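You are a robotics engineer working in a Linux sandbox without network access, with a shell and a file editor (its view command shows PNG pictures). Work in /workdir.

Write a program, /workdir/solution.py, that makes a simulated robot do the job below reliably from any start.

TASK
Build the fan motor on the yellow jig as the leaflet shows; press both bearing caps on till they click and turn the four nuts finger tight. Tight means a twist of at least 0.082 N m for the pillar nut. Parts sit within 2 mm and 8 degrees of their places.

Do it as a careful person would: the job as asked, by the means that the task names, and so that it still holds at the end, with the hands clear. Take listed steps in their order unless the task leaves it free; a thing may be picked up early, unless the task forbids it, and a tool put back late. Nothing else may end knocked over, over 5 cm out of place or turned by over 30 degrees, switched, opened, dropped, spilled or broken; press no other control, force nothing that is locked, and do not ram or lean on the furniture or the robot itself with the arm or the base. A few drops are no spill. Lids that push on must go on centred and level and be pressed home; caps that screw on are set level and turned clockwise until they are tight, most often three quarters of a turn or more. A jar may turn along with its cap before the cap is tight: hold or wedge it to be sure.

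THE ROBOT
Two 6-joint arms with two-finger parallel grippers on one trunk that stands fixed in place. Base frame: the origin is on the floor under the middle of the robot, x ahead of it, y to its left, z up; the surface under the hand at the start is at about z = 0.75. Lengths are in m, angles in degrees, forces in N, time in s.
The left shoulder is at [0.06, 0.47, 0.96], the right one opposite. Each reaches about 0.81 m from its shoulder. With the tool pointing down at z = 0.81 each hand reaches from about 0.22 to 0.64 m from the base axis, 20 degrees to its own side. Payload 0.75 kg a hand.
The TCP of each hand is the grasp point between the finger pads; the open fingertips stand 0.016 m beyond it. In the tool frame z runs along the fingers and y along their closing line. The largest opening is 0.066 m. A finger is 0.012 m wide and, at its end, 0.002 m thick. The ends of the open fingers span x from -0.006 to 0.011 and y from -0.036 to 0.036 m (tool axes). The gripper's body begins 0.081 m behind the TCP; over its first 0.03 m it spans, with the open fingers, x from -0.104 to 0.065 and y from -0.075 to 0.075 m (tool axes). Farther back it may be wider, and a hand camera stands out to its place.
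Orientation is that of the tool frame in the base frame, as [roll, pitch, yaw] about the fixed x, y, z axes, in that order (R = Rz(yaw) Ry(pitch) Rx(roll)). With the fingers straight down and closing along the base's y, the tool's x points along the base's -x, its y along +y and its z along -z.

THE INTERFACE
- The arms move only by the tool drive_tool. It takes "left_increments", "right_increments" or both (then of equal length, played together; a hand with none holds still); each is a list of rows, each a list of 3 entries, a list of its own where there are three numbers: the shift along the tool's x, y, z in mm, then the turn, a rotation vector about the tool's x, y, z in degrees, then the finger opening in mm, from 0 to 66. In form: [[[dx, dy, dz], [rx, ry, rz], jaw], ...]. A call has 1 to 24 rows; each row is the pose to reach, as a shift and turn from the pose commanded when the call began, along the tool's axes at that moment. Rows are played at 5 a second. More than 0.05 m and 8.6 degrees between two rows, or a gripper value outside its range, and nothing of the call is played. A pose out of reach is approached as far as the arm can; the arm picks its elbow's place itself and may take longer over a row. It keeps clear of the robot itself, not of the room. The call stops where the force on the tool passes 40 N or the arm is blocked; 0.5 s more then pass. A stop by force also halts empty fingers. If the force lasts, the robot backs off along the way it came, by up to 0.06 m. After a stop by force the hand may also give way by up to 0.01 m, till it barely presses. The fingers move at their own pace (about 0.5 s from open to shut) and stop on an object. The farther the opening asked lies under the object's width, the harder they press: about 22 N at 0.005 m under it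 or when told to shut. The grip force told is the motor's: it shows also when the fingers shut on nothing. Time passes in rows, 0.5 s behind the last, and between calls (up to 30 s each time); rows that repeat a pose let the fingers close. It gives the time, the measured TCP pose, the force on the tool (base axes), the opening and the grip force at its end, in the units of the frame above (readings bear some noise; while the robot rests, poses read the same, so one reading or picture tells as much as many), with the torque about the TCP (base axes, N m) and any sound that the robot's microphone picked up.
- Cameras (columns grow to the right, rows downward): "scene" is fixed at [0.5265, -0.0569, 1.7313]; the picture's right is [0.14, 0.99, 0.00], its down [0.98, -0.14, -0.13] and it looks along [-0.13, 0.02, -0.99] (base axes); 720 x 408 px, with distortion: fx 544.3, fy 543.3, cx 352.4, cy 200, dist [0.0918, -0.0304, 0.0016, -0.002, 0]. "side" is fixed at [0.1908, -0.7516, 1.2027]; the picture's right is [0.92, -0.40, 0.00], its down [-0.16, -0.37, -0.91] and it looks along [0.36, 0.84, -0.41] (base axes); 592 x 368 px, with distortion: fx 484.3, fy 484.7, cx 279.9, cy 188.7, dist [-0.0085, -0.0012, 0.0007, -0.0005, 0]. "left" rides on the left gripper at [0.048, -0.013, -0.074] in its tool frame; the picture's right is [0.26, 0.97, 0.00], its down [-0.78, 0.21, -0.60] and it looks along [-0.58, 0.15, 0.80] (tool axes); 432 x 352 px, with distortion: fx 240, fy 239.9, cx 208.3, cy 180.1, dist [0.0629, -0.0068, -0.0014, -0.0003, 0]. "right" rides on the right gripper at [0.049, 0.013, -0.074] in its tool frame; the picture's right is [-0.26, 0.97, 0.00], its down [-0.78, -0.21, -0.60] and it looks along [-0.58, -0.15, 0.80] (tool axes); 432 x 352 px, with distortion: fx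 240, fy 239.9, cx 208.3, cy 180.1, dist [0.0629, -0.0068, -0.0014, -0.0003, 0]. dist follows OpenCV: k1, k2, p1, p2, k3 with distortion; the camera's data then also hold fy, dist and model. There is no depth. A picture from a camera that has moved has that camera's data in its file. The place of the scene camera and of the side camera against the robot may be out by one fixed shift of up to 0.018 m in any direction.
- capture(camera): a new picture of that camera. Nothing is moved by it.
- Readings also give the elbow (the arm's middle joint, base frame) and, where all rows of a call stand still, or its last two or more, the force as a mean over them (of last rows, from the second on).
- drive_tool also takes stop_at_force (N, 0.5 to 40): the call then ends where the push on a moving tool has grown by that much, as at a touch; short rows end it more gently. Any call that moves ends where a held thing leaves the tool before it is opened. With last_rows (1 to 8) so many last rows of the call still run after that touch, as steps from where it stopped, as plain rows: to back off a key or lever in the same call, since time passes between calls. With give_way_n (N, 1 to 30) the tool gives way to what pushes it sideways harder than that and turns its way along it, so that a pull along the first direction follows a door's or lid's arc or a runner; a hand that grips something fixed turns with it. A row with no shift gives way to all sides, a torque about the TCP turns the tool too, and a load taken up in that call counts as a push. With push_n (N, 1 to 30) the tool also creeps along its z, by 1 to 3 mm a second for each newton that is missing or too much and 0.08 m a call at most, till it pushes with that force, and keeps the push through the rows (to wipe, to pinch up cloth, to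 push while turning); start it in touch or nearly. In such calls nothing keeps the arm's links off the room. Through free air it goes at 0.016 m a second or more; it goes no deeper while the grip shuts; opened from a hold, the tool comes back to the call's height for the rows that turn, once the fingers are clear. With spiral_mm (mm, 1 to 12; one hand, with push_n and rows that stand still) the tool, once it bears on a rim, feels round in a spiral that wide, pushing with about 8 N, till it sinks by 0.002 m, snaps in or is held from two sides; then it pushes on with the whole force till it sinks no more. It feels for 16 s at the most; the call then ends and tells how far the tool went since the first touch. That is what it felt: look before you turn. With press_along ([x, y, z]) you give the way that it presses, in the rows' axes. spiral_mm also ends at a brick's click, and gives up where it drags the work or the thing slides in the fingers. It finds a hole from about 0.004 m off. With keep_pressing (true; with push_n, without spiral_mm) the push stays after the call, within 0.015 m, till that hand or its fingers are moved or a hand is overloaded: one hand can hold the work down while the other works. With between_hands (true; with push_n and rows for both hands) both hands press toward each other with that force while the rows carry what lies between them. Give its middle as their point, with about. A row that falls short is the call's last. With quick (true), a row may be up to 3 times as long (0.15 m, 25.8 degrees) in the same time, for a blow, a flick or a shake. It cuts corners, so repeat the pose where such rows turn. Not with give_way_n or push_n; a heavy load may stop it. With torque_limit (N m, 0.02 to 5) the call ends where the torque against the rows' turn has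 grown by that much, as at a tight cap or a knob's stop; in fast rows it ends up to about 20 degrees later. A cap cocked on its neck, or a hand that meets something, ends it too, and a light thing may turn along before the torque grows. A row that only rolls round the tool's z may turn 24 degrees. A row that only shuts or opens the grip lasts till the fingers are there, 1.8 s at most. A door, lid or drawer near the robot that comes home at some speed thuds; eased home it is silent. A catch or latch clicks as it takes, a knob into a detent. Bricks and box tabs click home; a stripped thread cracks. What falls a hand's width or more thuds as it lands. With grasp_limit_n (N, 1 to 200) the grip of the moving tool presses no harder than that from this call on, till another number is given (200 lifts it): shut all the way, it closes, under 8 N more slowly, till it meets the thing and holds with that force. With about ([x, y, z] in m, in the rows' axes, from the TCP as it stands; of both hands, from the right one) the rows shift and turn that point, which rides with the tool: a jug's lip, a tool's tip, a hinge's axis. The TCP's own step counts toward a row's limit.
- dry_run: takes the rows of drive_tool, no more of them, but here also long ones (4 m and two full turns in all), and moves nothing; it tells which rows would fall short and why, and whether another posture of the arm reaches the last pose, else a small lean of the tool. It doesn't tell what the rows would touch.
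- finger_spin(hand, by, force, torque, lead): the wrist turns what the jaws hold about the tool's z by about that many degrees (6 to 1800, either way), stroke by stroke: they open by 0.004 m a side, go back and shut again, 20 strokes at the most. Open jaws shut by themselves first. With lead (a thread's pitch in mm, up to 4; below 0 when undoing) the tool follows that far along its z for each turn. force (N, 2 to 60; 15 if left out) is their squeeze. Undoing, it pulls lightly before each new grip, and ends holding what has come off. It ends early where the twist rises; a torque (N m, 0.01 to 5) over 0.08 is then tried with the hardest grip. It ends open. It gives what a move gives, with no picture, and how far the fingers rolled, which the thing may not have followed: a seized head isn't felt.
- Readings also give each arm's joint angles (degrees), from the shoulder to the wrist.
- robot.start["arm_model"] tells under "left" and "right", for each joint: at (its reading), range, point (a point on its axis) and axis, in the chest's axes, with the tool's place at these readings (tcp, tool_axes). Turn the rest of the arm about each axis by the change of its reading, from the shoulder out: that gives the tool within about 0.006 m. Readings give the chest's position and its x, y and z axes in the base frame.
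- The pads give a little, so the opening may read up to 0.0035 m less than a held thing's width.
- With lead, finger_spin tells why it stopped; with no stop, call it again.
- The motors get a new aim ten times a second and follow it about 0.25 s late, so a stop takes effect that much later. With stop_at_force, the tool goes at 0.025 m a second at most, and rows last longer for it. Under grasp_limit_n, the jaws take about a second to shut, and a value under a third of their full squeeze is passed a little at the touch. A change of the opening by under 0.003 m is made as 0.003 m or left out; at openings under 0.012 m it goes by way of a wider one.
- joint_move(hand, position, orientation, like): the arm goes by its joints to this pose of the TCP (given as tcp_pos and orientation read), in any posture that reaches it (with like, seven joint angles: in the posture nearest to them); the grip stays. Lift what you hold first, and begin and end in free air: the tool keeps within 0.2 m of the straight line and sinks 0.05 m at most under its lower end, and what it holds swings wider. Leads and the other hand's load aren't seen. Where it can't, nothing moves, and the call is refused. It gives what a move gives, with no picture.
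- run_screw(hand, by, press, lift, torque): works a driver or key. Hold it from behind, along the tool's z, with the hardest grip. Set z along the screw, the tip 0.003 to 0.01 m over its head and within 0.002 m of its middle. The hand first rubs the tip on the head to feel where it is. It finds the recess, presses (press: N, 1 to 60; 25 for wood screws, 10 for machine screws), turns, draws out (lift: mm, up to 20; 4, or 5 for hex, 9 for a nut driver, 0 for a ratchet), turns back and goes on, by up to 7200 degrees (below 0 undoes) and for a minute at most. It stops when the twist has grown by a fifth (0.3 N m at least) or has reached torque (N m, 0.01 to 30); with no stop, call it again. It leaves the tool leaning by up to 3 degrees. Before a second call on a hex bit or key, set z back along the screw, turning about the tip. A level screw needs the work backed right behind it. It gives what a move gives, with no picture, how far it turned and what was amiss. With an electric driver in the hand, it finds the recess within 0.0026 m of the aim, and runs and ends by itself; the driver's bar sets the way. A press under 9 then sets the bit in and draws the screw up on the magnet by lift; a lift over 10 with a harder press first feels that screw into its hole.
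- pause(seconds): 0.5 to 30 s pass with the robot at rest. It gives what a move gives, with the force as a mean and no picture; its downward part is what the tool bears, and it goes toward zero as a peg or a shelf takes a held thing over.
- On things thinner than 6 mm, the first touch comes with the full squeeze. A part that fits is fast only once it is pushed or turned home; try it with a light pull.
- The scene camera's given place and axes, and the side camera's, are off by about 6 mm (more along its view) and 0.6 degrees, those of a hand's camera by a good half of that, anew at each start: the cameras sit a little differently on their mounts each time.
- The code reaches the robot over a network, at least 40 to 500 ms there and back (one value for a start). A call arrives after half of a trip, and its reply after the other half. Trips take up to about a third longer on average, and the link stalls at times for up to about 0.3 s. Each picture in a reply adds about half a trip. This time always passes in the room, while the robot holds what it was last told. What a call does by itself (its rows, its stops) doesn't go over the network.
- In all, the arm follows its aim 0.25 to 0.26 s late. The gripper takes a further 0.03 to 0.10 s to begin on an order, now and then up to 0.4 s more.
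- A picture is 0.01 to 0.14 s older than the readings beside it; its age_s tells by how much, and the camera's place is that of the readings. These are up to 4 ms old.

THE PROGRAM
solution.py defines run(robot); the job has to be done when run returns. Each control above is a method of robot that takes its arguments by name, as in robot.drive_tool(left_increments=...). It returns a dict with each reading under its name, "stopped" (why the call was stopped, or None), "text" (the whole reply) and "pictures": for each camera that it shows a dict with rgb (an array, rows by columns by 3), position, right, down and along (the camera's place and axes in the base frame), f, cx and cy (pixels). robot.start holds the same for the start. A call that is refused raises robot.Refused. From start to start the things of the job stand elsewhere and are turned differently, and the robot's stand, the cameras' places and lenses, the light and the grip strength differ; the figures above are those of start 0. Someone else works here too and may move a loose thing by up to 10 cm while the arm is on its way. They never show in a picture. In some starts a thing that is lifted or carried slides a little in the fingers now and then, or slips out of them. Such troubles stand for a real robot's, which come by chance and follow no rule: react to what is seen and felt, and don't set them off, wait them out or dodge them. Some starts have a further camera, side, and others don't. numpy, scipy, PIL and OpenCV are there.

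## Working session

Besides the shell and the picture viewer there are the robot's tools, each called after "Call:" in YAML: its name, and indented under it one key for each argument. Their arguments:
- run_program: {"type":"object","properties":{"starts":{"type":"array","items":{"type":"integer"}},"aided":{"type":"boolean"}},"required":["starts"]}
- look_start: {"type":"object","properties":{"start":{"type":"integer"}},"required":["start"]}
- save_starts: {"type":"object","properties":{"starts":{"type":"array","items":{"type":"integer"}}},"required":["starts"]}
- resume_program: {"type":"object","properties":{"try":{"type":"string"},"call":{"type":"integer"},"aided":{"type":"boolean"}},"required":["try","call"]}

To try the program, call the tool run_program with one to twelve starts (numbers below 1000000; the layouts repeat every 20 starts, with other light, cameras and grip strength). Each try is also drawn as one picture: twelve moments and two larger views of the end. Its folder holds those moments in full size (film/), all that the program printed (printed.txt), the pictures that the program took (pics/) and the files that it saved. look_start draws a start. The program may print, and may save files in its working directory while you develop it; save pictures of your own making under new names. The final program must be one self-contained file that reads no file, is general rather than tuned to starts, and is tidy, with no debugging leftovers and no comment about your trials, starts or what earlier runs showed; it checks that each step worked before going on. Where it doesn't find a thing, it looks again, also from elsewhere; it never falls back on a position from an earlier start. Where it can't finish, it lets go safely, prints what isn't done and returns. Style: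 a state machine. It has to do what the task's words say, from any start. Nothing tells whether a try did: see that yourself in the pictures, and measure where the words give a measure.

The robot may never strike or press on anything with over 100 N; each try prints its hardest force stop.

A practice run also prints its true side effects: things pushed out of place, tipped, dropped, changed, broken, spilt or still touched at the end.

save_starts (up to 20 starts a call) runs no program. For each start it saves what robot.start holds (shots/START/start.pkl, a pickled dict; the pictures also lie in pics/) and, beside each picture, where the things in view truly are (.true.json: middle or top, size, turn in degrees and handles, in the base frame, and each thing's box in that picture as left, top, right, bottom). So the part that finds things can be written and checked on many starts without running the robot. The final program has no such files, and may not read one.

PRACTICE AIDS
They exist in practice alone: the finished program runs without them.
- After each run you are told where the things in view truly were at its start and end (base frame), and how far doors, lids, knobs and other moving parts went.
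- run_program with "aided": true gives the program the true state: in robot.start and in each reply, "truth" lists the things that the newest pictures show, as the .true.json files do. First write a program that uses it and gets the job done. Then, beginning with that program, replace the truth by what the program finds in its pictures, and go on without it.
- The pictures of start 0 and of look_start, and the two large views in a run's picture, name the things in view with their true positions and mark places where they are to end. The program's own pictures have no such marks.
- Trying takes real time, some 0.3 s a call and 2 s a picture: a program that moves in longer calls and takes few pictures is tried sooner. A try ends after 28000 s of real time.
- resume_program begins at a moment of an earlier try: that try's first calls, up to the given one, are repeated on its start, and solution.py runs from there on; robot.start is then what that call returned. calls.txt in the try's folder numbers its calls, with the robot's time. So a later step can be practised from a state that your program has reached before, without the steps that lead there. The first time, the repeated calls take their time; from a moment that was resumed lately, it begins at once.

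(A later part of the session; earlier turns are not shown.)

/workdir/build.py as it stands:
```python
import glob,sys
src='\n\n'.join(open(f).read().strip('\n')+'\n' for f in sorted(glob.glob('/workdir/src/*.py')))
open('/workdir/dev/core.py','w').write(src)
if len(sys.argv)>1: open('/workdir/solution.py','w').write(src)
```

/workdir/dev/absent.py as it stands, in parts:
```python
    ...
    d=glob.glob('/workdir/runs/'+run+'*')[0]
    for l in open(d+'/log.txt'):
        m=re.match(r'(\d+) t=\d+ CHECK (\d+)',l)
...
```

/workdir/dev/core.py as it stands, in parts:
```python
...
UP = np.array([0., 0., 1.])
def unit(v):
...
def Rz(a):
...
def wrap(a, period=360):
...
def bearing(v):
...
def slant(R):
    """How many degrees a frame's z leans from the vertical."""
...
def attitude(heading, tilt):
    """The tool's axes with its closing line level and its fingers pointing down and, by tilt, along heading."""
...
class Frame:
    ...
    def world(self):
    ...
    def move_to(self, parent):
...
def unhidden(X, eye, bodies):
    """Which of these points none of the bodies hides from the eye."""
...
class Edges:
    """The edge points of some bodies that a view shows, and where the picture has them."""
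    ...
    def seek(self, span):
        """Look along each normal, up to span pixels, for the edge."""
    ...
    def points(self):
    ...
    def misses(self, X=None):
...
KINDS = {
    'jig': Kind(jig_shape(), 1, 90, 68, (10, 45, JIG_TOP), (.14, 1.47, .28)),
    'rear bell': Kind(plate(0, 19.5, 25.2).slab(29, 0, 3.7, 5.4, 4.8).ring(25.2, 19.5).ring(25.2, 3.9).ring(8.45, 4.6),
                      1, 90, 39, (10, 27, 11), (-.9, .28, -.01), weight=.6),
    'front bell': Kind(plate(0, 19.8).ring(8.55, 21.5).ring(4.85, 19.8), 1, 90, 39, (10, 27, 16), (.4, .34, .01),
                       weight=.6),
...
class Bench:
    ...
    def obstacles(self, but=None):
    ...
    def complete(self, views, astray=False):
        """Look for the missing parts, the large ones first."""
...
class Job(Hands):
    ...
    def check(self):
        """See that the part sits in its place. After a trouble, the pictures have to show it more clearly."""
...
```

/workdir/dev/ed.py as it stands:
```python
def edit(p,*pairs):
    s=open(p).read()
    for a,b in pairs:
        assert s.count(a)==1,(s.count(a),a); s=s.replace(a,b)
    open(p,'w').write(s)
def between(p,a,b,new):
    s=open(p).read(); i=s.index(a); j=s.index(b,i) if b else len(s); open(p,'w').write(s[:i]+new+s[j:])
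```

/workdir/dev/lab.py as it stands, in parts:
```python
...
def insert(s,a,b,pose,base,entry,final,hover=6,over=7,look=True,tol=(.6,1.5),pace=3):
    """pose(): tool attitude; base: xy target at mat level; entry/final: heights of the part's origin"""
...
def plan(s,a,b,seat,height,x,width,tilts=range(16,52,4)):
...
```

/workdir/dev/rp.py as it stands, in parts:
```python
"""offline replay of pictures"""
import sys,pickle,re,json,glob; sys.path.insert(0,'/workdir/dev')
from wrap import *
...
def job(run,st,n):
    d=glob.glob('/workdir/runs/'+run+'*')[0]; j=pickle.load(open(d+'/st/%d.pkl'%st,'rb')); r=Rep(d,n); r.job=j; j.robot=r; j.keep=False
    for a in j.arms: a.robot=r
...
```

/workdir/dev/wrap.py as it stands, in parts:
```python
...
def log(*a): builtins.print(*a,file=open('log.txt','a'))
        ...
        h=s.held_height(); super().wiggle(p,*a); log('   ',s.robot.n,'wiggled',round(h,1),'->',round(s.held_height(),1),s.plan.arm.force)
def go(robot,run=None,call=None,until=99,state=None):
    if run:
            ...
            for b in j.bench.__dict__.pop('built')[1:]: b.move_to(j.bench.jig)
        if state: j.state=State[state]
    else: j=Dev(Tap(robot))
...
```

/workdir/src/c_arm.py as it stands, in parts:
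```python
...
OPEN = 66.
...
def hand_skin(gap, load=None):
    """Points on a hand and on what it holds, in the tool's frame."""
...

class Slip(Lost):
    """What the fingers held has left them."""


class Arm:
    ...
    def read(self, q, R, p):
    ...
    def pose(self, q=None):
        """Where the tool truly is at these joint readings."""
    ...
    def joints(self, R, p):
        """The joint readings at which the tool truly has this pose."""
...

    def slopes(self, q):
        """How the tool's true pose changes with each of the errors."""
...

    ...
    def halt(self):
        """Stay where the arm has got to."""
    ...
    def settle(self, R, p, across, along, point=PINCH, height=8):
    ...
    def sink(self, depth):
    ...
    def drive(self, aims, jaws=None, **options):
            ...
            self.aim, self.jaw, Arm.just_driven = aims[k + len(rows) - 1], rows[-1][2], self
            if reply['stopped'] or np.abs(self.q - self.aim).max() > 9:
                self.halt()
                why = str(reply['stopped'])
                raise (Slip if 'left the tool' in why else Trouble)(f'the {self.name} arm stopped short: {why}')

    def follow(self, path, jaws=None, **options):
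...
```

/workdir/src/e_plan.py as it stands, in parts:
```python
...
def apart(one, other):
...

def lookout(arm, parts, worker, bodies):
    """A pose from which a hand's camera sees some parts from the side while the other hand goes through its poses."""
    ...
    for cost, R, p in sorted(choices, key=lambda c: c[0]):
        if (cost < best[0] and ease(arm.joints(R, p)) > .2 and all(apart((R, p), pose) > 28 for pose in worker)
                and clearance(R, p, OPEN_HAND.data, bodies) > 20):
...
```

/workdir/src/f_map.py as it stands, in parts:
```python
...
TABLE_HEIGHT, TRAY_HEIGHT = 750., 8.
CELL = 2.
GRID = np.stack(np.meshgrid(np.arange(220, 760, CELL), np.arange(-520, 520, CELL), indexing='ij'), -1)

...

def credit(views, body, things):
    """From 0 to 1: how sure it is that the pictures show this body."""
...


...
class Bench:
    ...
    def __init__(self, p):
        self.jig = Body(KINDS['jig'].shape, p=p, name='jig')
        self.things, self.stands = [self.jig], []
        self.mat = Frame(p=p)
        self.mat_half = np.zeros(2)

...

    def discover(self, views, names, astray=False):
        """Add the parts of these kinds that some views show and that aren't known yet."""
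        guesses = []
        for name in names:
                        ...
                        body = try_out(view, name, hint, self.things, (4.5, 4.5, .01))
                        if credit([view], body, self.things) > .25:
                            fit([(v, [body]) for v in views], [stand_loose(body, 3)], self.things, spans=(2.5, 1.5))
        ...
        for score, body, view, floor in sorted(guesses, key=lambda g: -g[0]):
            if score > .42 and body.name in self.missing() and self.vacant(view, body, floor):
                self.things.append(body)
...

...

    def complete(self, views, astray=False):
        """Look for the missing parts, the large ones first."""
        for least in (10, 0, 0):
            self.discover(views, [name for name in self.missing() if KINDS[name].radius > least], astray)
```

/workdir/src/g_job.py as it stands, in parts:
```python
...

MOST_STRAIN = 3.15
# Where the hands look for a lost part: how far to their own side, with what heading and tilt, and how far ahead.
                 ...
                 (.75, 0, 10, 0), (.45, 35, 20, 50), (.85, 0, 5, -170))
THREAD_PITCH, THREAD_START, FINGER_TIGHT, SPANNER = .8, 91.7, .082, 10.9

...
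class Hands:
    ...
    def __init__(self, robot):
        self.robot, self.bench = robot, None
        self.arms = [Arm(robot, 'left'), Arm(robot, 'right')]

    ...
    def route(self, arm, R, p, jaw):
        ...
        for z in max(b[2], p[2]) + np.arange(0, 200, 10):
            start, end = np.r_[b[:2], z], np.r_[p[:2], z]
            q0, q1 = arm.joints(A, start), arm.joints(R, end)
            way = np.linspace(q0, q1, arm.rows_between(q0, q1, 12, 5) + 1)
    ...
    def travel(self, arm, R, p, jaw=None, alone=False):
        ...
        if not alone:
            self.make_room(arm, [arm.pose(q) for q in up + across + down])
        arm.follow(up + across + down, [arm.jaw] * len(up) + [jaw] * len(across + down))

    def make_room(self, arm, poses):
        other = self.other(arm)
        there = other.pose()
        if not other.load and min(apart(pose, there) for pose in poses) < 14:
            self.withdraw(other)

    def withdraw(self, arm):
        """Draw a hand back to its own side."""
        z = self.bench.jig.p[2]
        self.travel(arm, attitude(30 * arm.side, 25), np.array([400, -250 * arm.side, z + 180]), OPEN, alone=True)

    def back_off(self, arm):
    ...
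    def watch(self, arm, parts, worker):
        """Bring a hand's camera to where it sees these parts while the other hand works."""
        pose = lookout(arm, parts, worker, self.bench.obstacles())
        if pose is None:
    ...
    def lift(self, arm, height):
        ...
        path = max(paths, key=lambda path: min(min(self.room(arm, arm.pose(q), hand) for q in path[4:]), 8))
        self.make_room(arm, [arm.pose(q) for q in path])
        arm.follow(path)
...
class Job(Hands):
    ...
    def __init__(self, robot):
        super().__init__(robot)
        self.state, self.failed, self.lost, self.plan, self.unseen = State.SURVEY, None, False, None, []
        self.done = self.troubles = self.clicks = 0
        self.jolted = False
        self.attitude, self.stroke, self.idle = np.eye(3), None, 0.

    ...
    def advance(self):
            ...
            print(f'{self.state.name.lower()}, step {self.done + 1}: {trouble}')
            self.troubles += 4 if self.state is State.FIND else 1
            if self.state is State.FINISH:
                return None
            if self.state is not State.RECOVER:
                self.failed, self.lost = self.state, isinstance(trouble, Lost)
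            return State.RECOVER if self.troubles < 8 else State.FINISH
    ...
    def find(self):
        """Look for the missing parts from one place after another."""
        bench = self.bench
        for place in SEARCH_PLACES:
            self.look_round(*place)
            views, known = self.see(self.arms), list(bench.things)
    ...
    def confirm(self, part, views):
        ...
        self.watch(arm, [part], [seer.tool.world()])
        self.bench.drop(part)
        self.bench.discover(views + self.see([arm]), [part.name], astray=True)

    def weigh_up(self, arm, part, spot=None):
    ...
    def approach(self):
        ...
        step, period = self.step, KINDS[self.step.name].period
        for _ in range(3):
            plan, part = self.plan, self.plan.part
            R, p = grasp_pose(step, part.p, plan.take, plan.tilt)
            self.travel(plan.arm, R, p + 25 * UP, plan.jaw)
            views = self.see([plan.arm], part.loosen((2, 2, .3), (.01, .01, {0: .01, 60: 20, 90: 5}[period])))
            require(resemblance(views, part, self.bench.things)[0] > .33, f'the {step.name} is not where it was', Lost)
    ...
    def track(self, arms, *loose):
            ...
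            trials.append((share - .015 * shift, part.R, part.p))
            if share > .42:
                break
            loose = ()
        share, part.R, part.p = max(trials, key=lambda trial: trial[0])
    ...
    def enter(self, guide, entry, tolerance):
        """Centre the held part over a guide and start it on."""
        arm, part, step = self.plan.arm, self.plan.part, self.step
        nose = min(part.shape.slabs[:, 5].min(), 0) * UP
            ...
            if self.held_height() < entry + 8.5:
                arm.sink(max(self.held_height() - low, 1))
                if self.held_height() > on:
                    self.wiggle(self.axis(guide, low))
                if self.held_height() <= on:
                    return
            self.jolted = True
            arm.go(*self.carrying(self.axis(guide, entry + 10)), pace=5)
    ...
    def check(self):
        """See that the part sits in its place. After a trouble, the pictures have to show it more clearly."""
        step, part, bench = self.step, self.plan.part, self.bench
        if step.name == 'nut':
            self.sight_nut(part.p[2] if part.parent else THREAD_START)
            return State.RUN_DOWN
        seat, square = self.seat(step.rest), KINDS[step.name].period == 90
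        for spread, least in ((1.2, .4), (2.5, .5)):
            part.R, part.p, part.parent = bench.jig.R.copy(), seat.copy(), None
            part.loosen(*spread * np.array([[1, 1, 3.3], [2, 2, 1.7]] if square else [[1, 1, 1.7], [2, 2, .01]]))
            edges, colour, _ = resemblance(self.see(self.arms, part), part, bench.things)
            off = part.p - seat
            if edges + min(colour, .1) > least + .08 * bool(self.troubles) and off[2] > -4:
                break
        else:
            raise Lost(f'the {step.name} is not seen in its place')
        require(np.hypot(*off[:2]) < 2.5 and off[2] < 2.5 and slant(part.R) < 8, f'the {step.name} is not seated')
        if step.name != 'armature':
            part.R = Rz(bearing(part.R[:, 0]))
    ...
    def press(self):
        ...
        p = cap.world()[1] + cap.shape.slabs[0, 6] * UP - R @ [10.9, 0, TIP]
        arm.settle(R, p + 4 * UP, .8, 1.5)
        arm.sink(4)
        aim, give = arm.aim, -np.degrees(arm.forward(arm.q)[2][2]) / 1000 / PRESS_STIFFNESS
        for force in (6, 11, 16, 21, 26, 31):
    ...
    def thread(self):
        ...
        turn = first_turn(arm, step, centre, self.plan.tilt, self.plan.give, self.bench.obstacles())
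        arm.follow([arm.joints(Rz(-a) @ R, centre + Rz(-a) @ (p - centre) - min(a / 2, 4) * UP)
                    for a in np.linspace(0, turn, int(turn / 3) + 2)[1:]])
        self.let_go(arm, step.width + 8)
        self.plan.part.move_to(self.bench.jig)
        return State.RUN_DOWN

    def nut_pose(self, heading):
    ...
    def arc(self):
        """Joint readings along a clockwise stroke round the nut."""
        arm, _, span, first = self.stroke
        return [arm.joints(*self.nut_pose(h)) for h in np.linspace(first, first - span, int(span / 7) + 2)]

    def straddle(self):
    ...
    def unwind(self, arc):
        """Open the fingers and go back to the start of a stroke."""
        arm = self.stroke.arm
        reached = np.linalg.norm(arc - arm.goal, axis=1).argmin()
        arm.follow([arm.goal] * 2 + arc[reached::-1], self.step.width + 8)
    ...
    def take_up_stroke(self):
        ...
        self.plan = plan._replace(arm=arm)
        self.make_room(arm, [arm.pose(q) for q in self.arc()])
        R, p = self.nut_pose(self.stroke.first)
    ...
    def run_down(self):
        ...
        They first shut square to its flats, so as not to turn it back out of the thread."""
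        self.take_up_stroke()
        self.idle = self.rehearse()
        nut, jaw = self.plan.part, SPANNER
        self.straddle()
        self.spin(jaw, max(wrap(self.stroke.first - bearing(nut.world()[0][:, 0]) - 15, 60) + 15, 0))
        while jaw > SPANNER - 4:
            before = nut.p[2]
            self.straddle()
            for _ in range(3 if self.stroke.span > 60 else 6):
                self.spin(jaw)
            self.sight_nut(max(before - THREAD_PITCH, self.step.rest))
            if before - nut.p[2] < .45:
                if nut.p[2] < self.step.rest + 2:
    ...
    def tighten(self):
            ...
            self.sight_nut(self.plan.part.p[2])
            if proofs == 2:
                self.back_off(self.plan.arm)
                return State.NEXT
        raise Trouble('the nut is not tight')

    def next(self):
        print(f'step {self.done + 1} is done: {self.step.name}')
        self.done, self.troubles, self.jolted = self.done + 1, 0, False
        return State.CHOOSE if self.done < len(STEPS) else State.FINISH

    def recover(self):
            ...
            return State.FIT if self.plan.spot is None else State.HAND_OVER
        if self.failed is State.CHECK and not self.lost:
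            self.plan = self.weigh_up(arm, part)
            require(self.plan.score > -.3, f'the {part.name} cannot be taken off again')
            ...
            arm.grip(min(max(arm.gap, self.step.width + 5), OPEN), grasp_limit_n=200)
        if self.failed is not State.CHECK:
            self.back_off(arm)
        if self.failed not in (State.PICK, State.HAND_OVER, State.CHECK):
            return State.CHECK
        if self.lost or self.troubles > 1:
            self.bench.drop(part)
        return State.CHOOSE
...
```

```bash
cd /workdir; mkdir -p dev/old7; cp src/*.py dev/old7/; cat > /tmp/e1.py <<'E'
exec(open('dev/ed.py').read())
edit('src/c_arm.py',
('''class Slip(Lost):''','''class Unseated(Trouble):
    """A part sits badly in its place."""


class Slip(Lost):'''),
('''            if reply['stopped'] or np.abs(self.q - self.aim).max() > 9:
                self.halt()
                why = str(reply['stopped'])
''','''            if reply['stopped'] or 'out of reach' in reply['text'] or np.abs(self.q - self.aim).max() > 9:
                self.halt()
                why = reply['stopped'] or 'it cannot get there'
'''),
('''    def slopes(self, q):''','''    def reachable(self, R, p):
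        """A point, drawn toward the shoulder till the tool gets there with these axes."""
        for _ in range(40):
            if self.joints(R, p)[2] < 22:
                p = p + 2 * unit((self.shoulder - p) * [1, 1, 0])
        return p

    def slopes(self, q):'''))
edit('src/e_plan.py',("all(apart((R, p), pose) > 28 for pose in worker)","all(apart((R, p), pose) > 32 for pose in worker)"))
edit('src/f_map.py',
('''def credit(views''','''def transparency(views, body, things):
    """How clearly the pictures show the edges that a body would hide, from 0 for no more than by chance."""
    others, seen = [b for b in things if b is not body], np.zeros(2)
    for view in views:
        e = Edges(view, others).seek(1.5)
        behind = ~unhidden(e.points(), view.frame.world()[1], [body])
        seen += e.weight[behind & (np.abs(e.misses()) < .9)].sum(), e.share[behind].sum()
    return max(seen[0] - .25 * seen[1], 0) / max(seen[1], 33)


def credit(views'''),
('''        self.things, self.stands = [self.jig], []
''','''        self.things, self.stands, self.inspected = [self.jig], [], []
'''),
('''        """Add the parts of these kinds that some views show and that aren't known yet."""''',
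'''        """Add the parts of these kinds that some views show and that aren't known yet.
        Of one that has gone astray a faint sign is enough, unless that place has been inspected."""'''),
("if credit([view], body, self.things) > .25:","if credit([view], body, self.things) > .2:"),
('''            if score > .42 and body.name in self.missing() and self.vacant(view, body, floor):''',
'''            faint = astray and all(np.linalg.norm(body.p - p) > 15 for p in self.inspected)
            if score > (.2 if faint else .42) and body.name in self.missing() and self.vacant(view, body, floor):'''))
edit('src/g_job.py',
('''            start, end = np.r_[b[:2], z], np.r_[p[:2], z]
''','''            start, end = arm.reachable(A, np.r_[b[:2], z]), arm.reachable(R, np.r_[p[:2], z])
'''),
('''    def make_room(self, arm, poses):
        other = self.other(arm)
        there = other.pose()
        if not other.load and min(apart(pose, there) for pose in poses) < 14:
            self.withdraw(other)

    def withdraw(self, arm):
        """Draw a hand back to its own side."""
        z = self.bench.jig.p[2]
        self.travel(arm, attitude(30 * arm.side, 25), np.array([400, -250 * arm.side, z + 180]), OPEN, alone=True)
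''','''    def passes_by(self, arm, path):
        """How near a hand comes to the other one along some joint readings."""
        there = self.other(arm).pose()
        return min(apart(arm.pose(q), there) for q in path)

    def make_room(self, arm, path, margin=18):
        if not self.other(arm).load and self.passes_by(arm, path) < margin:
            self.withdraw(self.other(arm))

    def withdraw(self, arm):
        """Draw a hand back to its own side; from near the other hand it first steps aside."""
        rest = attitude(30 * arm.side, 25), np.array([400, -250 * arm.side, self.bench.jig.p[2] + 180])
        for _ in range(2):
            if self.passes_by(arm, sum(self.route(arm, *rest, OPEN), [])) < 28:
                self.step_aside(arm)
        self.travel(arm, *rest, OPEN, alone=True)

    def step_aside(self, arm):
        """Move a hand a short way, to where it has the most room from the other hand and from the things."""
        (R, p), hand = arm.pose(arm.goal), hand_skin(arm.gap)

        def merit(path):
            room = min(self.room(arm, arm.pose(q), hand) for q in path)
            return min(self.passes_by(arm, path[-1:]), 8 * room, 80 + 80 * ease(path[-1]))
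        shifts = [Rz(a) @ [45, 0, rise] for a in range(0, 360, 30) for rise in (0, 25)] + [40 * UP]
        arm.follow(max((arm.line(R, p + shift, 10) for shift in shifts), key=merit))
'''),
("self.make_room(arm, [arm.pose(q) for q in up + across + down])","self.make_room(arm, up + across + down)"),
("self.make_room(arm, [arm.pose(q) for q in path])","self.make_room(arm, path)"),
("self.make_room(arm, [arm.pose(q) for q in self.arc()])","self.make_room(arm, self.arc(), TURNING_ROOM)"),
("MOST_STRAIN = 3.15","MOST_STRAIN, TURNING_ROOM = 3.15, 45"),
('''        self.state, self.failed, self.lost, self.plan, self.unseen = State.SURVEY, None, False, None, []''',
 '''        self.state, self.failed, self.trouble, self.plan, self.unseen = State.SURVEY, None, None, None, []'''),
("self.failed, self.lost = self.state, isinstance(trouble, Lost)","self.failed, self.trouble = self.state, type(trouble)"),
("self.attitude, self.stroke, self.idle = np.eye(3), None, 0.","self.attitude, self.stroke, self.idle, self.drag = np.eye(3), None, 0., np.zeros(3)"),
('''        self.bench.drop(part)
        self.bench.discover(views''','''        self.bench.drop(part)
        self.bench.inspected.append(part.p)
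        self.bench.discover(views'''),
('''        bench = self.bench
        for place in SEARCH_PLACES:''','''        bench = self.bench
        bench.inspected = []
        for place in SEARCH_PLACES:'''),
('''            if share > .42:
                break
            loose = ()''','''            if share > .42 and not self.jolted:
                break
            loose = ()'''),
('''                arm.sink(max(self.held_height() - low, 1))
                if self.held_height() > on:
                    self.wiggle(self.axis(guide, low))
                if self.held_height() <= on:
                    return
''','''                gap = arm.gap
                arm.sink(max(self.held_height() - low, 1))
                if self.held_height() > on:
                    self.wiggle(self.axis(guide, low))
                slid = max(gap - arm.gap - .35, 0) / FINGER_SPLAY * (step.name != 'felt')
                if self.held_height() + slid <= on:
                    return
'''),
('''        """Centre the held part over a guide and start it on."""''','''        """Centre the held part over a guide and start it on.
        Where it catches, it may slide up between the fingers, which then shut a little farther."""'''),
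("THREAD_PITCH, THREAD_START,","FINGER_SPLAY = .1\nTHREAD_PITCH, THREAD_START,"),
('''        """See that the part sits in its place. After a trouble, the pictures have to show it more clearly."""
        step, part, bench = self.step, self.plan.part, self.bench
        if step.name == 'nut':
            self.sight_nut(part.p[2] if part.parent else THREAD_START)
            return State.RUN_DOWN
''','''        """See that the part sits in its place, and hides what should be behind it."""
        step, part, bench = self.step, self.plan.part, self.bench
        if step.name == 'nut':
            if part.parent is None:
                part.R, part.p = np.eye(3), self.seat(THREAD_START)
                part.move_to(bench.jig)
            self.take_up_stroke()
            return State.RUN_DOWN
'''),
("((1.2, .4), (2.5, .5))","((1.2, .45), (2.5, .5))"),
('''            edges, colour, _ = resemblance(self.see(self.arms, part), part, bench.things)
            off = part.p - seat
            if edges + min(colour, .1) > least + .08 * bool(self.troubles) and off[2] > -4:
''','''            views = self.see(self.arms, part)
            (edges, colour, _), off = resemblance(views, part, bench.things), part.p - seat
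            if edges + min(colour, .15) - transparency(views, part, bench.things) > least and off[2] > -3.3:
'''),
('''        require(np.hypot(*off[:2]) < 2.5 and off[2] < 2.5 and slant(part.R) < 8, f'the {step.name} is not seated')
''','''        seated = np.hypot(*off[:2]) < 2.5 and off[2] < 2.5 and slant(part.R) < 8
        require(seated, f'the {step.name} is not seated', Unseated)
'''),
('''        arm.settle(R, p + 4 * UP, .8, 1.5)
        arm.sink(4)
''','''        arm.settle(R, p + 7 * UP, .8, 1.5)
        arm.sink(7)
'''),
('''        arm.follow([arm.joints(Rz(-a) @ R, centre + Rz(-a) @ (p - centre) - min(a / 2, 4) * UP)
                    for a in np.linspace(0, turn, int(turn / 3) + 2)[1:]])
        self.let_go(arm, step.width + 8)
        self.plan.part.move_to(self.bench.jig)
        return State.RUN_DOWN
''','''        path = [arm.joints(Rz(-a) @ R, centre + Rz(-a) @ (p - centre) - min(a / 2, 4) * UP)
                for a in np.linspace(0, turn, int(turn / 3) + 2)[1:]]
        self.make_room(arm, path, TURNING_ROOM)
        arm.follow(path)
        self.let_go(arm, step.width + 8)
        self.plan.part.move_to(self.bench.jig)
        return State.CHECK
'''),
('''        """Joint readings along a clockwise stroke round the nut."""
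        arm, _, span, first = self.stroke
        return [arm.joints(*self.nut_pose(h)) for h in np.linspace(first, first - span, int(span / 7) + 2)]
''','''        """Joint readings along a clockwise stroke round the nut, leaning against the way that it drags the jig."""
        arm, _, span, first = self.stroke
        shares = np.linspace(0, 1, int(span / 7) + 2)
        poses = [self.nut_pose(first - span * t) for t in shares]
        return [arm.joints(R, p - self.drag * t) for (R, p), t in zip(poses, shares)]
'''),
('''        arm = self.stroke.arm
        require(self.stroke.span >= 35''','''        arm, self.drag = self.stroke.arm, np.zeros(3)
        require(self.stroke.span >= 35'''),
('''        self.take_up_stroke()
        self.idle = self.rehearse()
        nut, jaw = self.plan.part, SPANNER
''','''        self.idle = self.rehearse()
        nut, jaw, strokes = self.plan.part, SPANNER, 3 if self.stroke.span > 60 else 6
'''),
('''            before = nut.p[2]
            self.straddle()
            for _ in range(3 if self.stroke.span > 60 else 6):
                self.spin(jaw)
            self.sight_nut(max(before - THREAD_PITCH, self.step.rest))
''','''            before, place = nut.p[2], self.seat(self.step.rest)
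            self.straddle()
            for _ in range(strokes):
                self.spin(jaw)
            self.sight_nut(max(before - THREAD_PITCH, self.step.rest))
            drift = self.seat(self.step.rest) - place
            if np.linalg.norm(drift) > .9:
                self.drag = np.clip(self.drag + 2 * drift / strokes, -2, 2)
'''),
('''            if proofs == 2:
                self.back_off(self.plan.arm)
                return State.NEXT
''','''            if proofs == 2:
                return State.NEXT
'''),
('''        if self.failed is State.CHECK and not self.lost:
''','''        if self.trouble is Unseated:
'''),
('''        if self.failed is not State.CHECK:
            self.back_off(arm)
        if self.failed not in (State.PICK, State.HAND_OVER, State.CHECK):
            return State.CHECK
        if self.lost or self.troubles > 1:
''','''        lost = issubclass(self.trouble, Lost)
        if self.failed is not State.CHECK or self.step.name == 'nut':
            self.back_off(arm)
        if self.failed not in (State.PICK, State.HAND_OVER) and not (self.failed is State.CHECK and lost):
            return State.CHECK
        if lost or self.troubles > 1:
'''))
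E
python3 /tmp/e1.py; python3 build.py; grep -n "def recover" -A32 src/g_job.py
```

```text
740:    def recover(self):
741-        """Get clear of the things and take the step up again from where it stands."""
742-        if self.failed in (State.SURVEY, State.CHOOSE, State.FIND):
743-            return State.SURVEY if self.failed is State.SURVEY else State.FIND
744-        arm, part = self.plan.arm, self.plan.part
745-        self.jolted |= self.failed is State.FIT
746-        if arm.load and self.holds(arm) and self.failed is not State.THREAD:
747-            return State.FIT if self.plan.spot is None else State.HAND_OVER
748-        if self.trouble is Unseated:
749-            self.plan = self.weigh_up(arm, part)
750-            require(self.plan.score > -.3, f'the {part.name} cannot be taken off again')
751-            return State.PICK
752-        if arm.load:
753-            self.let_go(arm, self.step.width + 5)
754-        else:
755-            arm.grip(min(max(arm.gap, self.step.width + 5), OPEN), grasp_limit_n=200)
756-        lost = issubclass(self.trouble, Lost)
757-        if self.failed is not State.CHECK or self.step.name == 'nut':
758-            self.back_off(arm)
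759-        if self.failed not in (State.PICK, State.HAND_OVER) and not (self.failed is State.CHECK and lost):
760-            return State.CHECK
761-        if lost or self.troubles > 1:
762-            self.bench.drop(part)
763-        return State.CHOOSE
764-
765-    def finish(self):
766-        """Set down what is held, draw both hands back and tell what isn't done."""
767-        print('not done:', ', '.join(step.name for step in STEPS[self.done:]) or 'nothing')
768-        for arm in self.arms:
769-            if arm.load:
770-                self.set_down(self.table_spot())
771-        for arm in self.arms if self.bench else ():
772-            self.withdraw(arm)
```

```bash
cd /workdir; cat > /tmp/e2.py <<'E'
exec(open('dev/ed.py').read())
edit('src/g_job.py',
('''                slid = max(gap - arm.gap - .35, 0) / FINGER_SPLAY * (step.name != 'felt')
                if self.held_height() + slid <= on:
''','''                if self.held_height() <= on and (arm.gap > gap - .5 or step.name == 'felt'):
'''),
('''        Where it catches, it may slide up between the fingers, which then shut a little farther."""''',
 '''        A hard part that catches may slide up between the fingers, which then shut a little farther."""'''),
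("FINGER_SPLAY = .1\n",""),
('''            if proofs == 2:
''','''            if proofs == 2:
                self.back_off(self.plan.arm)
'''))
E
python3 /tmp/e2.py; python3 build.py; cat > /tmp/t4.py <<'E'
import sys; sys.path.insert(0,'/workdir/dev')
from rp import *
W.log=lambda *a:None
import time
# escape from the tight spot
j=job('056_start144',909,909); j.__class__=Job; L,R=j.arms
def fake(a):
    def follow(path,jaws=None,**k):
        print('   ',a.name,len(path),'to',a.pose(path[-1])[1].round(),'apart',round(j.passes_by(a,path)),'end',round(j.passes_by(a,path[-1:])),'ease %.1f'%min(ease(q) for q in path),'room %.0f'%min(j.room(a,a.pose(q),hand_skin(a.gap)) for q in path)); a.q=a.goal=a.aim=path[-1]
    a.follow=follow
fake(L); fake(R); ql=L.q.copy()
for qr in (R.q,np.array([54.1,47.6,55.7,-30.6,61.9,68.]),np.array([54.2,44.6,45.4,-27.9,73.6,61.5])):
    R.q=R.goal=qr; L.q=L.goal=ql; t=time.time(); print(L.pose()[1].round()); j.withdraw(L); print(time.time()-t)
# back-off at far reach
j=job('056_start152',874,874); j.__class__=Job; L,R=j.arms; fake(R); fake(L); R.gap=20; j.back_off(R); print(R.q)
E
python3 /tmp/t4.py
cat > /tmp/t5.py <<'E'
import sys; sys.path.insert(0,'/workdir/dev')
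from rp import *
import inspect
W.log=lambda *a:None
src=inspect.getsource(core.lookout); ns=dict(vars(core)); exec(src.replace('> 32','> 28'),ns); old=ns['lookout']; new=core.lookout
for run in sys.argv[1:]:
    d=glob.glob('/workdir/runs/'+run+'*')[0]; out=run
    for l in open(d+'/log.txt'):
        m=re.match(r'(\d+) t=\d+ FIT (\d+)',l)
        if not m: continue
        n=int(m.group(1)); j=job(run,n,n); j.__class__=Job
        def watch(arm,parts,worker):
            global out
            a,b=old(arm,parts,worker,j.bench.obstacles()),new(arm,parts,worker,j.bench.obstacles())
            if b is None or np.linalg.norm(a[1]-b[1])>1:
                s=parts[0].p; f=lambda P:'none' if P is None else '%d@%d'%(np.linalg.norm(P[0]@arm.mount.p+P[1]-s),bearing(s-P[0]@arm.mount.p-P[1]))
                out+=' | %d %s>%s'%(j.done,f(a),f(b))
        j.watch=watch; j.post_watcher()
    print(out)
E
timeout 500 python3 /tmp/t5.py 056_start141 056_start144 056_start149 056_start150
```

```text
[360. -28. 864.]
    left 7 to [360.  17. 864.] apart 49 end 60 ease 1.0 room 15
    left 22 to [400. 250. 936.] apart 36 end 60 ease 1.0 room 15
0.37108612060546875
[360. -28. 864.]
    left 7 to [321.  -6. 864.] apart 37 end 60 ease 1.0 room 15
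    left 7 to [321.  39. 864.] apart 60 end 60 ease 1.0 room 15
    left 22 to [400. 250. 936.] apart 20 end 60 ease 1.0 room 15
0.556419849395752
[360. -28. 864.]
    left 7 to [337.  11. 864.] apart 43 end 60 ease 1.0 room 15
    left 7 to [337.  56. 864.] apart 60 end 60 ease 1.0 room 15
    left 21 to [400. 250. 936.] apart 46 end 60 ease 1.0 room 15
0.5302333831787109
    right 5 to [540. -87. 893.] apart 60 end 60 ease 0.1 room 4
    right 12 to [ 548. -121.  958.] apart 55 end 60 ease -0.7 room 15
[ 25.82  54.53  26.54  29.63  92.32 -74.82]
056_start141 | 1 163@88>189@88 | 4 233@-79>229@-90 | 5 189@53>190@56 | 6 165@86>191@85 | 10 200@-85>193@-70 | 12 185@-85>184@-90 | 16 164@-82>191@-85
056_start144 | 3 191@84>191@87 | 4 233@-79>229@-90 | 5 189@52>189@62 | 6 191@84>191@87 | 9 197@-72>197@-85 | 10 200@-72>200@-85 | 11 185@-90>185@-80 | 16 164@-73>164@-83 | 17 220@0>160@-90
056_start149 | 3 191@86>189@84 | 4 233@-78>229@-89 | 6 226@40>192@86 | 8 188@-82>186@-92 | 10 193@-90>240@-61 | 14 185@-97>185@-95
056_start150 | 4 233@-88>234@-94 | 6 191@85>191@87 | 9 236@-61>192@-69 | 10 163@-90>194@-69 | 11 185@-79>185@-92 | 13 219@9>219@-10 | 14 185@-97>185@-95 | 18 164@-65>192@-97
```

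```bash
cd /workdir; cat > /tmp/e3.py <<'E'
exec(open('dev/ed.py').read())
edit('src/e_plan.py',("all(apart((R, p), pose) > 32 for pose in worker)","all(apart((R, p), pose) > margin for pose in worker)"),
("def lookout(arm, parts, worker, bodies):","def lookout(arm, parts, worker, bodies, margin):"))
edit('src/g_job.py',
("pose = lookout(arm, parts, worker, self.bench.obstacles())","pose = lookout(arm, parts, worker, self.bench.obstacles(), self.margin + HANDS_APART)"),
("MOST_STRAIN, TURNING_ROOM = 3.15, 45","MOST_STRAIN, HANDS_APART, TURNING_ROOM = 3.15, 14, 45"),
("        self.robot, self.bench = robot, None\n","        self.robot, self.bench, self.margin = robot, None, HANDS_APART\n"),
('''    def make_room(self, arm, path, margin=18):
        if not self.other(arm).load and self.passes_by(arm, path) < margin:
''','''    def make_room(self, arm, path, margin=0):
        if not self.other(arm).load and self.passes_by(arm, path) < max(margin, self.margin):
'''),
('''        for _ in range(2):
            if self.passes_by(arm, sum(self.route(arm, *rest, OPEN), [])) < 28:
                self.step_aside(arm)
''','''        for _ in range(3):
            if self.passes_by(arm, sum(self.route(arm, *rest, OPEN), [])) > 2 * HANDS_APART:
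                break
            self.step_aside(arm)
'''),
('''            return min(self.passes_by(arm, path[-1:]), 8 * room, 80 + 80 * ease(path[-1]))
''','''            outward = -arm.side * (arm.pose(path[-1])[1] - p)[1]
            return min(self.passes_by(arm, path[-1:]), 8 * room, 80 + 80 * ease(path[-1])) + outward / 10
'''),
('''            self.troubles += 4 if self.state is State.FIND else 1
''','''            self.troubles += 4 if self.state is State.FIND else 1
            self.margin = HANDS_APART + 7 * min(self.troubles - 1, 3)
'''),
('''        self.done, self.troubles, self.jolted = self.done + 1, 0, False
''','''        self.done, self.troubles, self.jolted, self.margin = self.done + 1, 0, False, HANDS_APART
'''))
edit('dev/rp.py',("j.robot=r; j.keep=False","j.robot=r; j.keep=False; upgrade(j)"))
edit('dev/wrap.py',("def go(robot,","def upgrade(j):\n    for k,v in dict(margin=14,drag=np.zeros(3),trouble=Lost if getattr(j,'lost',0) else Trouble).items(): j.__dict__.setdefault(k,v)\n    j.bench.__dict__.setdefault('inspected',[])\ndef go(robot,"),
("        if state: j.state=State[state]","        upgrade(j)\n        if state: j.state=State[state]"))
E
python3 /tmp/e3.py; python3 build.py; python3 /tmp/t4.py; cat > /tmp/t2.py <<'E'
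import sys; sys.path.insert(0,'/workdir/dev')
from rp import *
import time
W.log=lambda *a:None
for run,st,ns in (('056_start147',500,(503,507,511,515,519,523,527)),('056_start143',321,(323,331)),('056_start152',909,(912,916,920,924,931,935,939))):
  for n in ns:
    j=job(run,st,n); j.__class__=Job; b=j.bench; t=time.time()
    views=j.see(j.arms); known=list(b.things); b.complete(views,astray=True)
    print(run,n,[(p.name,(p.p-b.jig.p).round(),round(credit(views,p,b.things),2)) for p in b.things if p not in known],round(time.time()-t))
E
python3 /tmp/t2.py
```

```text
[360. -28. 864.]
    left 7 to [360.  17. 864.] apart 49 end 60 ease 1.0 room 15
    left 22 to [400. 250. 936.] apart 36 end 60 ease 1.0 room 15
0.3215453624725342
[360. -28. 864.]
    left 7 to [321.  -6. 864.] apart 37 end 60 ease 1.0 room 15
    left 7 to [321.  39. 864.] apart 60 end 60 ease 1.0 room 15
    left 7 to [321.  84. 864.] apart 60 end 60 ease 1.0 room 15
    left 22 to [400. 250. 936.] apart 59 end 60 ease 1.0 room 15
0.7805385589599609
[360. -28. 864.]
    left 8 to [337.  11. 889.] apart 41 end 60 ease 1.0 room 15
    left 7 to [337.  56. 889.] apart 60 end 60 ease 1.0 room 15
    left 19 to [400. 250. 936.] apart 46 end 60 ease 1.0 room 15
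0.45065975189208984
    right 5 to [540. -87. 893.] apart 60 end 60 ease 0.1 room 4
    right 12 to [ 548. -121.  958.] apart 55 end 60 ease -0.7 room 15
[ 25.82  54.53  26.54  29.63  92.32 -74.82]
056_start147 503 [] 1
056_start147 507 [] 1
056_start147 511 [('washer', array([38., 37., 24.]), np.float64(0.27))] 1
056_start147 515 [] 1
056_start147 519 [] 1
056_start147 523 [] 1
056_start147 527 [] 1
056_start143 323 [('front bell', array([ -54., -133.,    0.]), np.float64(0.75))] 1
056_start143 331 [('front bell', array([-32., -86.,   0.]), np.float64(0.72))] 1
056_start152 912 [] 1
056_start152 916 [('nut', array([ 117., -115.,   -0.]), np.float64(0.36))] 1
056_start152 920 [('nut', array([-44., -25.,  24.]), np.float64(0.22))] 1
056_start152 924 [('nut', array([ 25., -17.,  84.]), np.float64(0.55))] 1
056_start152 931 [('nut', array([ 117., -116.,    2.]), np.float64(0.39))] 1
056_start152 935 [] 1
056_start152 939 [] 1
```

```bash
cd /workdir; cat > /tmp/e4.py <<'E'
exec(open('dev/ed.py').read())
edit('src/f_map.py',
('''    def discover(self, views, names, astray=False):
        """Add the parts of these kinds that some views show and that aren't known yet.
        Of one that has gone astray a faint sign is enough, unless that place has been inspected."""''',
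'''    def discover(self, views, names, astray=False, least=CLEAR_SIGN):
        """Add the parts of these kinds that some views show and that aren't known yet.
        At a place that has been inspected before, only a clear sign counts."""'''),
('''            faint = astray and all(np.linalg.norm(body.p - p) > 15 for p in self.inspected)
            if score > (.2 if faint else .42) and body.name in self.missing() and self.vacant(view, body, floor):''',
'''            needed = CLEAR_SIGN if any(np.linalg.norm(body.p - p) < 15 for p in self.inspected) else least
            if score > needed and body.name in self.missing() and self.vacant(view, body, floor):'''),
("if credit([view], body, self.things) > .2:","if credit([view], body, self.things) > FAINT_SIGN:"),
("CELL = 2.\n","FAINT_SIGN, CLEAR_SIGN = .22, .42\nCELL = 2.\n"),
('''    def complete(self, views, astray=False):
        """Look for the missing parts, the large ones first."""
        for least in (10, 0, 0):
            self.discover(views, [name for name in self.missing() if KINDS[name].radius > least], astray)''',
'''    def complete(self, views, astray=False):
        """Look for the missing parts, the large ones first. In the end a faint sign will do for one gone astray."""
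        for size, least in ((10, CLEAR_SIGN), (0, CLEAR_SIGN), (0, FAINT_SIGN if astray else CLEAR_SIGN)):
            self.discover(views, [name for name in self.missing() if KINDS[name].radius > size], astray, least)'''))
edit('src/g_job.py',("        bench.inspected = []\n",""))
E
python3 /tmp/e4.py; python3 build.py; cat > /tmp/t6.py <<'E'
import sys; sys.path.insert(0,'/workdir/dev')
from rp import *
W.log=lambda *a:None
j=job('056_start147',500,511); j.__class__=Job; b=j.bench
views=j.see(j.arms); known=list(b.things); b.complete(views,astray=True); w=b.things[-1]; print(w.name,w.p-b.jig.p)
j.done=14
for xy in ((38,37),(40,0),(-40,-38),(0,-42),(-36,10),(75,20),(-70,0),(0,-70),(0,70)):
  w.p=b.jig.p+[*xy,23.8*(max(np.abs(xy))<50)]
  for arm in j.arms:
    p=j.weigh_up(arm,w); q=j.weigh_up(arm,w,j.table_spot())
    print(xy,arm.name,'%.2f'%p.score,p.tilt,round(p.take),round(p.give),p.jaw,'| spot %.2f'%q.score,q.tilt,round(q.take))
E
python3 /tmp/t6.py
```

```text
washer [37.8  37.04 23.8 ]
(38, 37) left -0.57 40 -65 -49 25.8 | spot -0.50 34 -50
(38, 37) right -0.51 28 75 41 25.8 | spot -0.51 28 75
(40, 0) left -2.02 40 -45 -49 25.8 | spot -2.02 40 -45
(40, 0) right -0.54 22 0 41 25.8 | spot -0.54 22 0
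(-40, -38) left -0.55 40 -40 -49 25.8 | spot -0.55 40 -40
(-40, -38) right -0.02 22 30 41 25.8 | spot -0.02 22 30
(0, -42) left -2.67 22 -50 -54 25.8 | spot -2.67 22 -50
(0, -42) right -0.21 22 70 41 25.8 | spot -0.21 22 70
(-36, 10) left -0.61 40 -15 -49 25.8 | spot -0.48 34 -15
(-36, 10) right -0.23 22 5 41 25.8 | spot -0.23 22 5
(75, 20) left -3.18 22 -45 -54 25.8 | spot -3.18 22 -45
(75, 20) right -0.56 34 65 41 25.8 | spot -0.56 34 65
(-70, 0) left 0.11 40 -30 -49 25.8 | spot 0.86 28 -30
(-70, 0) right 0.87 22 20 41 25.8 | spot 0.93 22 20
(0, -70) left -3.19 22 -50 -54 25.8 | spot -3.19 22 -50
(0, -70) right 0.87 22 75 41 25.8 | spot 0.90 22 75
(0, 70) left 0.11 40 -65 -49 25.8 | spot 0.87 28 -60
(0, 70) right -0.50 28 15 41 25.8 | spot -0.50 28 15
```

```bash
cd /workdir; python3 -m pyflakes dev/core.py 2>&1 | head; awk 'length>120' dev/core.py; cat solution.py; cat > /tmp/t7.py <<'E'
import sys; sys.path.insert(0,'/workdir/dev')
from rp import *
W.log=lambda *a:None
for run in sys.argv[1:]:
    d=glob.glob('/workdir/runs/'+run+'*')[0]; out=run
    for l in open(d+'/log.txt'):
        m=re.match(r'(\d+) t=\d+ CHECK (\d+)',l)
        if not m or int(m.group(2))>14: continue
        n=int(m.group(1)); j=job(run,n,n); j.__class__=Job
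        try: j.check(); out+=' %d:%d'%(j.done,j.robot.n-n)
        except Trouble as t: out+=' %d:%s'%(j.done,type(t).__name__)
        except (KeyError,AssertionError): out+=' %d:2nd'%j.done
    print(out)
E
(timeout 500 python3 /tmp/t7.py 056_start143 056_start147 056_start142 056_start141 054_start137 > /tmp/a1.txt 2>&1 & timeout 500 python3 /tmp/t7.py 054_start138 051_start127 054_start126 056_start152 056_start149 > /tmp/a2.txt 2>&1; wait); cat /tmp/a1.txt /tmp/a2.txt
```

```text
python3.13: No module named pyflakes
import sys; sys.path.insert(0,'/workdir/dev')
from wrap import go
def run(robot): go(robot)  # 2
056_start143 0:2 1:2 2:2 3:2 4:2 5:2 6:2 7:Lost 7:2nd 8:2nd 9:Lost
056_start147 0:2 1:2 2:2 3:2 4:2 5:2 6:2 7:2 8:2 9:2 10:2 11:Lost 11:2 12:2 13:2
056_start142 0:2 1:2 2:2 3:2 4:2 5:2 6:2 7:2 8:2 9:2 10:2 11:2 12:2 13:2 14:2
056_start141 0:2 1:2 2:2 3:2 4:2 5:2 6:2 7:Lost 7:2 8:2 9:2 10:2 11:2 12:2 13:2 14:2
054_start137 0:2 1:2 2:2 3:2 4:2 5:2 6:2 7:2 8:2 9:2 10:2 11:2nd 12:2 13:2 14:2
054_start138 0:2 1:2 2:2 3:2nd 4:2 5:2nd 6:2 7:2nd 8:2nd 9:2nd 10:2 11:2nd 12:2nd 13:2 14:2nd
051_start127 0:2 1:2 2:2 3:2 4:2 5:2 6:2 7:2 8:2 9:2 10:2 11:2 12:2 13:2 14:2
054_start126 0:2 1:2 2:2 3:2 4:2 5:2 6:2 7:2 8:2 9:2 10:2 11:2 12:2 13:2 14:2
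056_start152 0:2 1:2 2:2 3:2 4:2 5:2 6:2 7:2 8:2 9:2 10:2 11:2 12:2 13:2 14:2
056_start149 0:2 1:2 2:2 3:2 4:2 5:2 6:2 7:2 8:2 9:2 10:2 11:2 12:2 13:2 14:2
```

```bash
cd /workdir && cat solution.py && cat /tmp/t7.py && wc -l src/*.py && ls runs | tail -15
```

```text
import sys; sys.path.insert(0,'/workdir/dev')
from wrap import go
def run(robot): go(robot)  # 2
import sys; sys.path.insert(0,'/workdir/dev')
from rp import *
W.log=lambda *a:None
for run in sys.argv[1:]:
    d=glob.glob('/workdir/runs/'+run+'*')[0]; out=run
    for l in open(d+'/log.txt'):
        m=re.match(r'(\d+) t=\d+ CHECK (\d+)',l)
        if not m or int(m.group(2))>14: continue
        n=int(m.group(1)); j=job(run,n,n); j.__class__=Job
        try: j.check(); out+=' %d:%d'%(j.done,j.robot.n-n)
        except Trouble as t: out+=' %d:%s'%(j.done,type(t).__name__)
        except (KeyError,AssertionError): out+=' %d:2nd'%j.done
    print(out)
   66 src/a_geo.py
  394 src/b_vis.py
  362 src/c_arm.py
   61 src/d_parts.py
  146 src/e_plan.py
  250 src/f_map.py
  777 src/g_job.py
 2056 total
054_start139
054_start140
055_start130
056_start141
056_start142
056_start143
056_start144
056_start145
056_start146
056_start147
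056_start148
056_start149
056_start150
056_start151
056_start152
```

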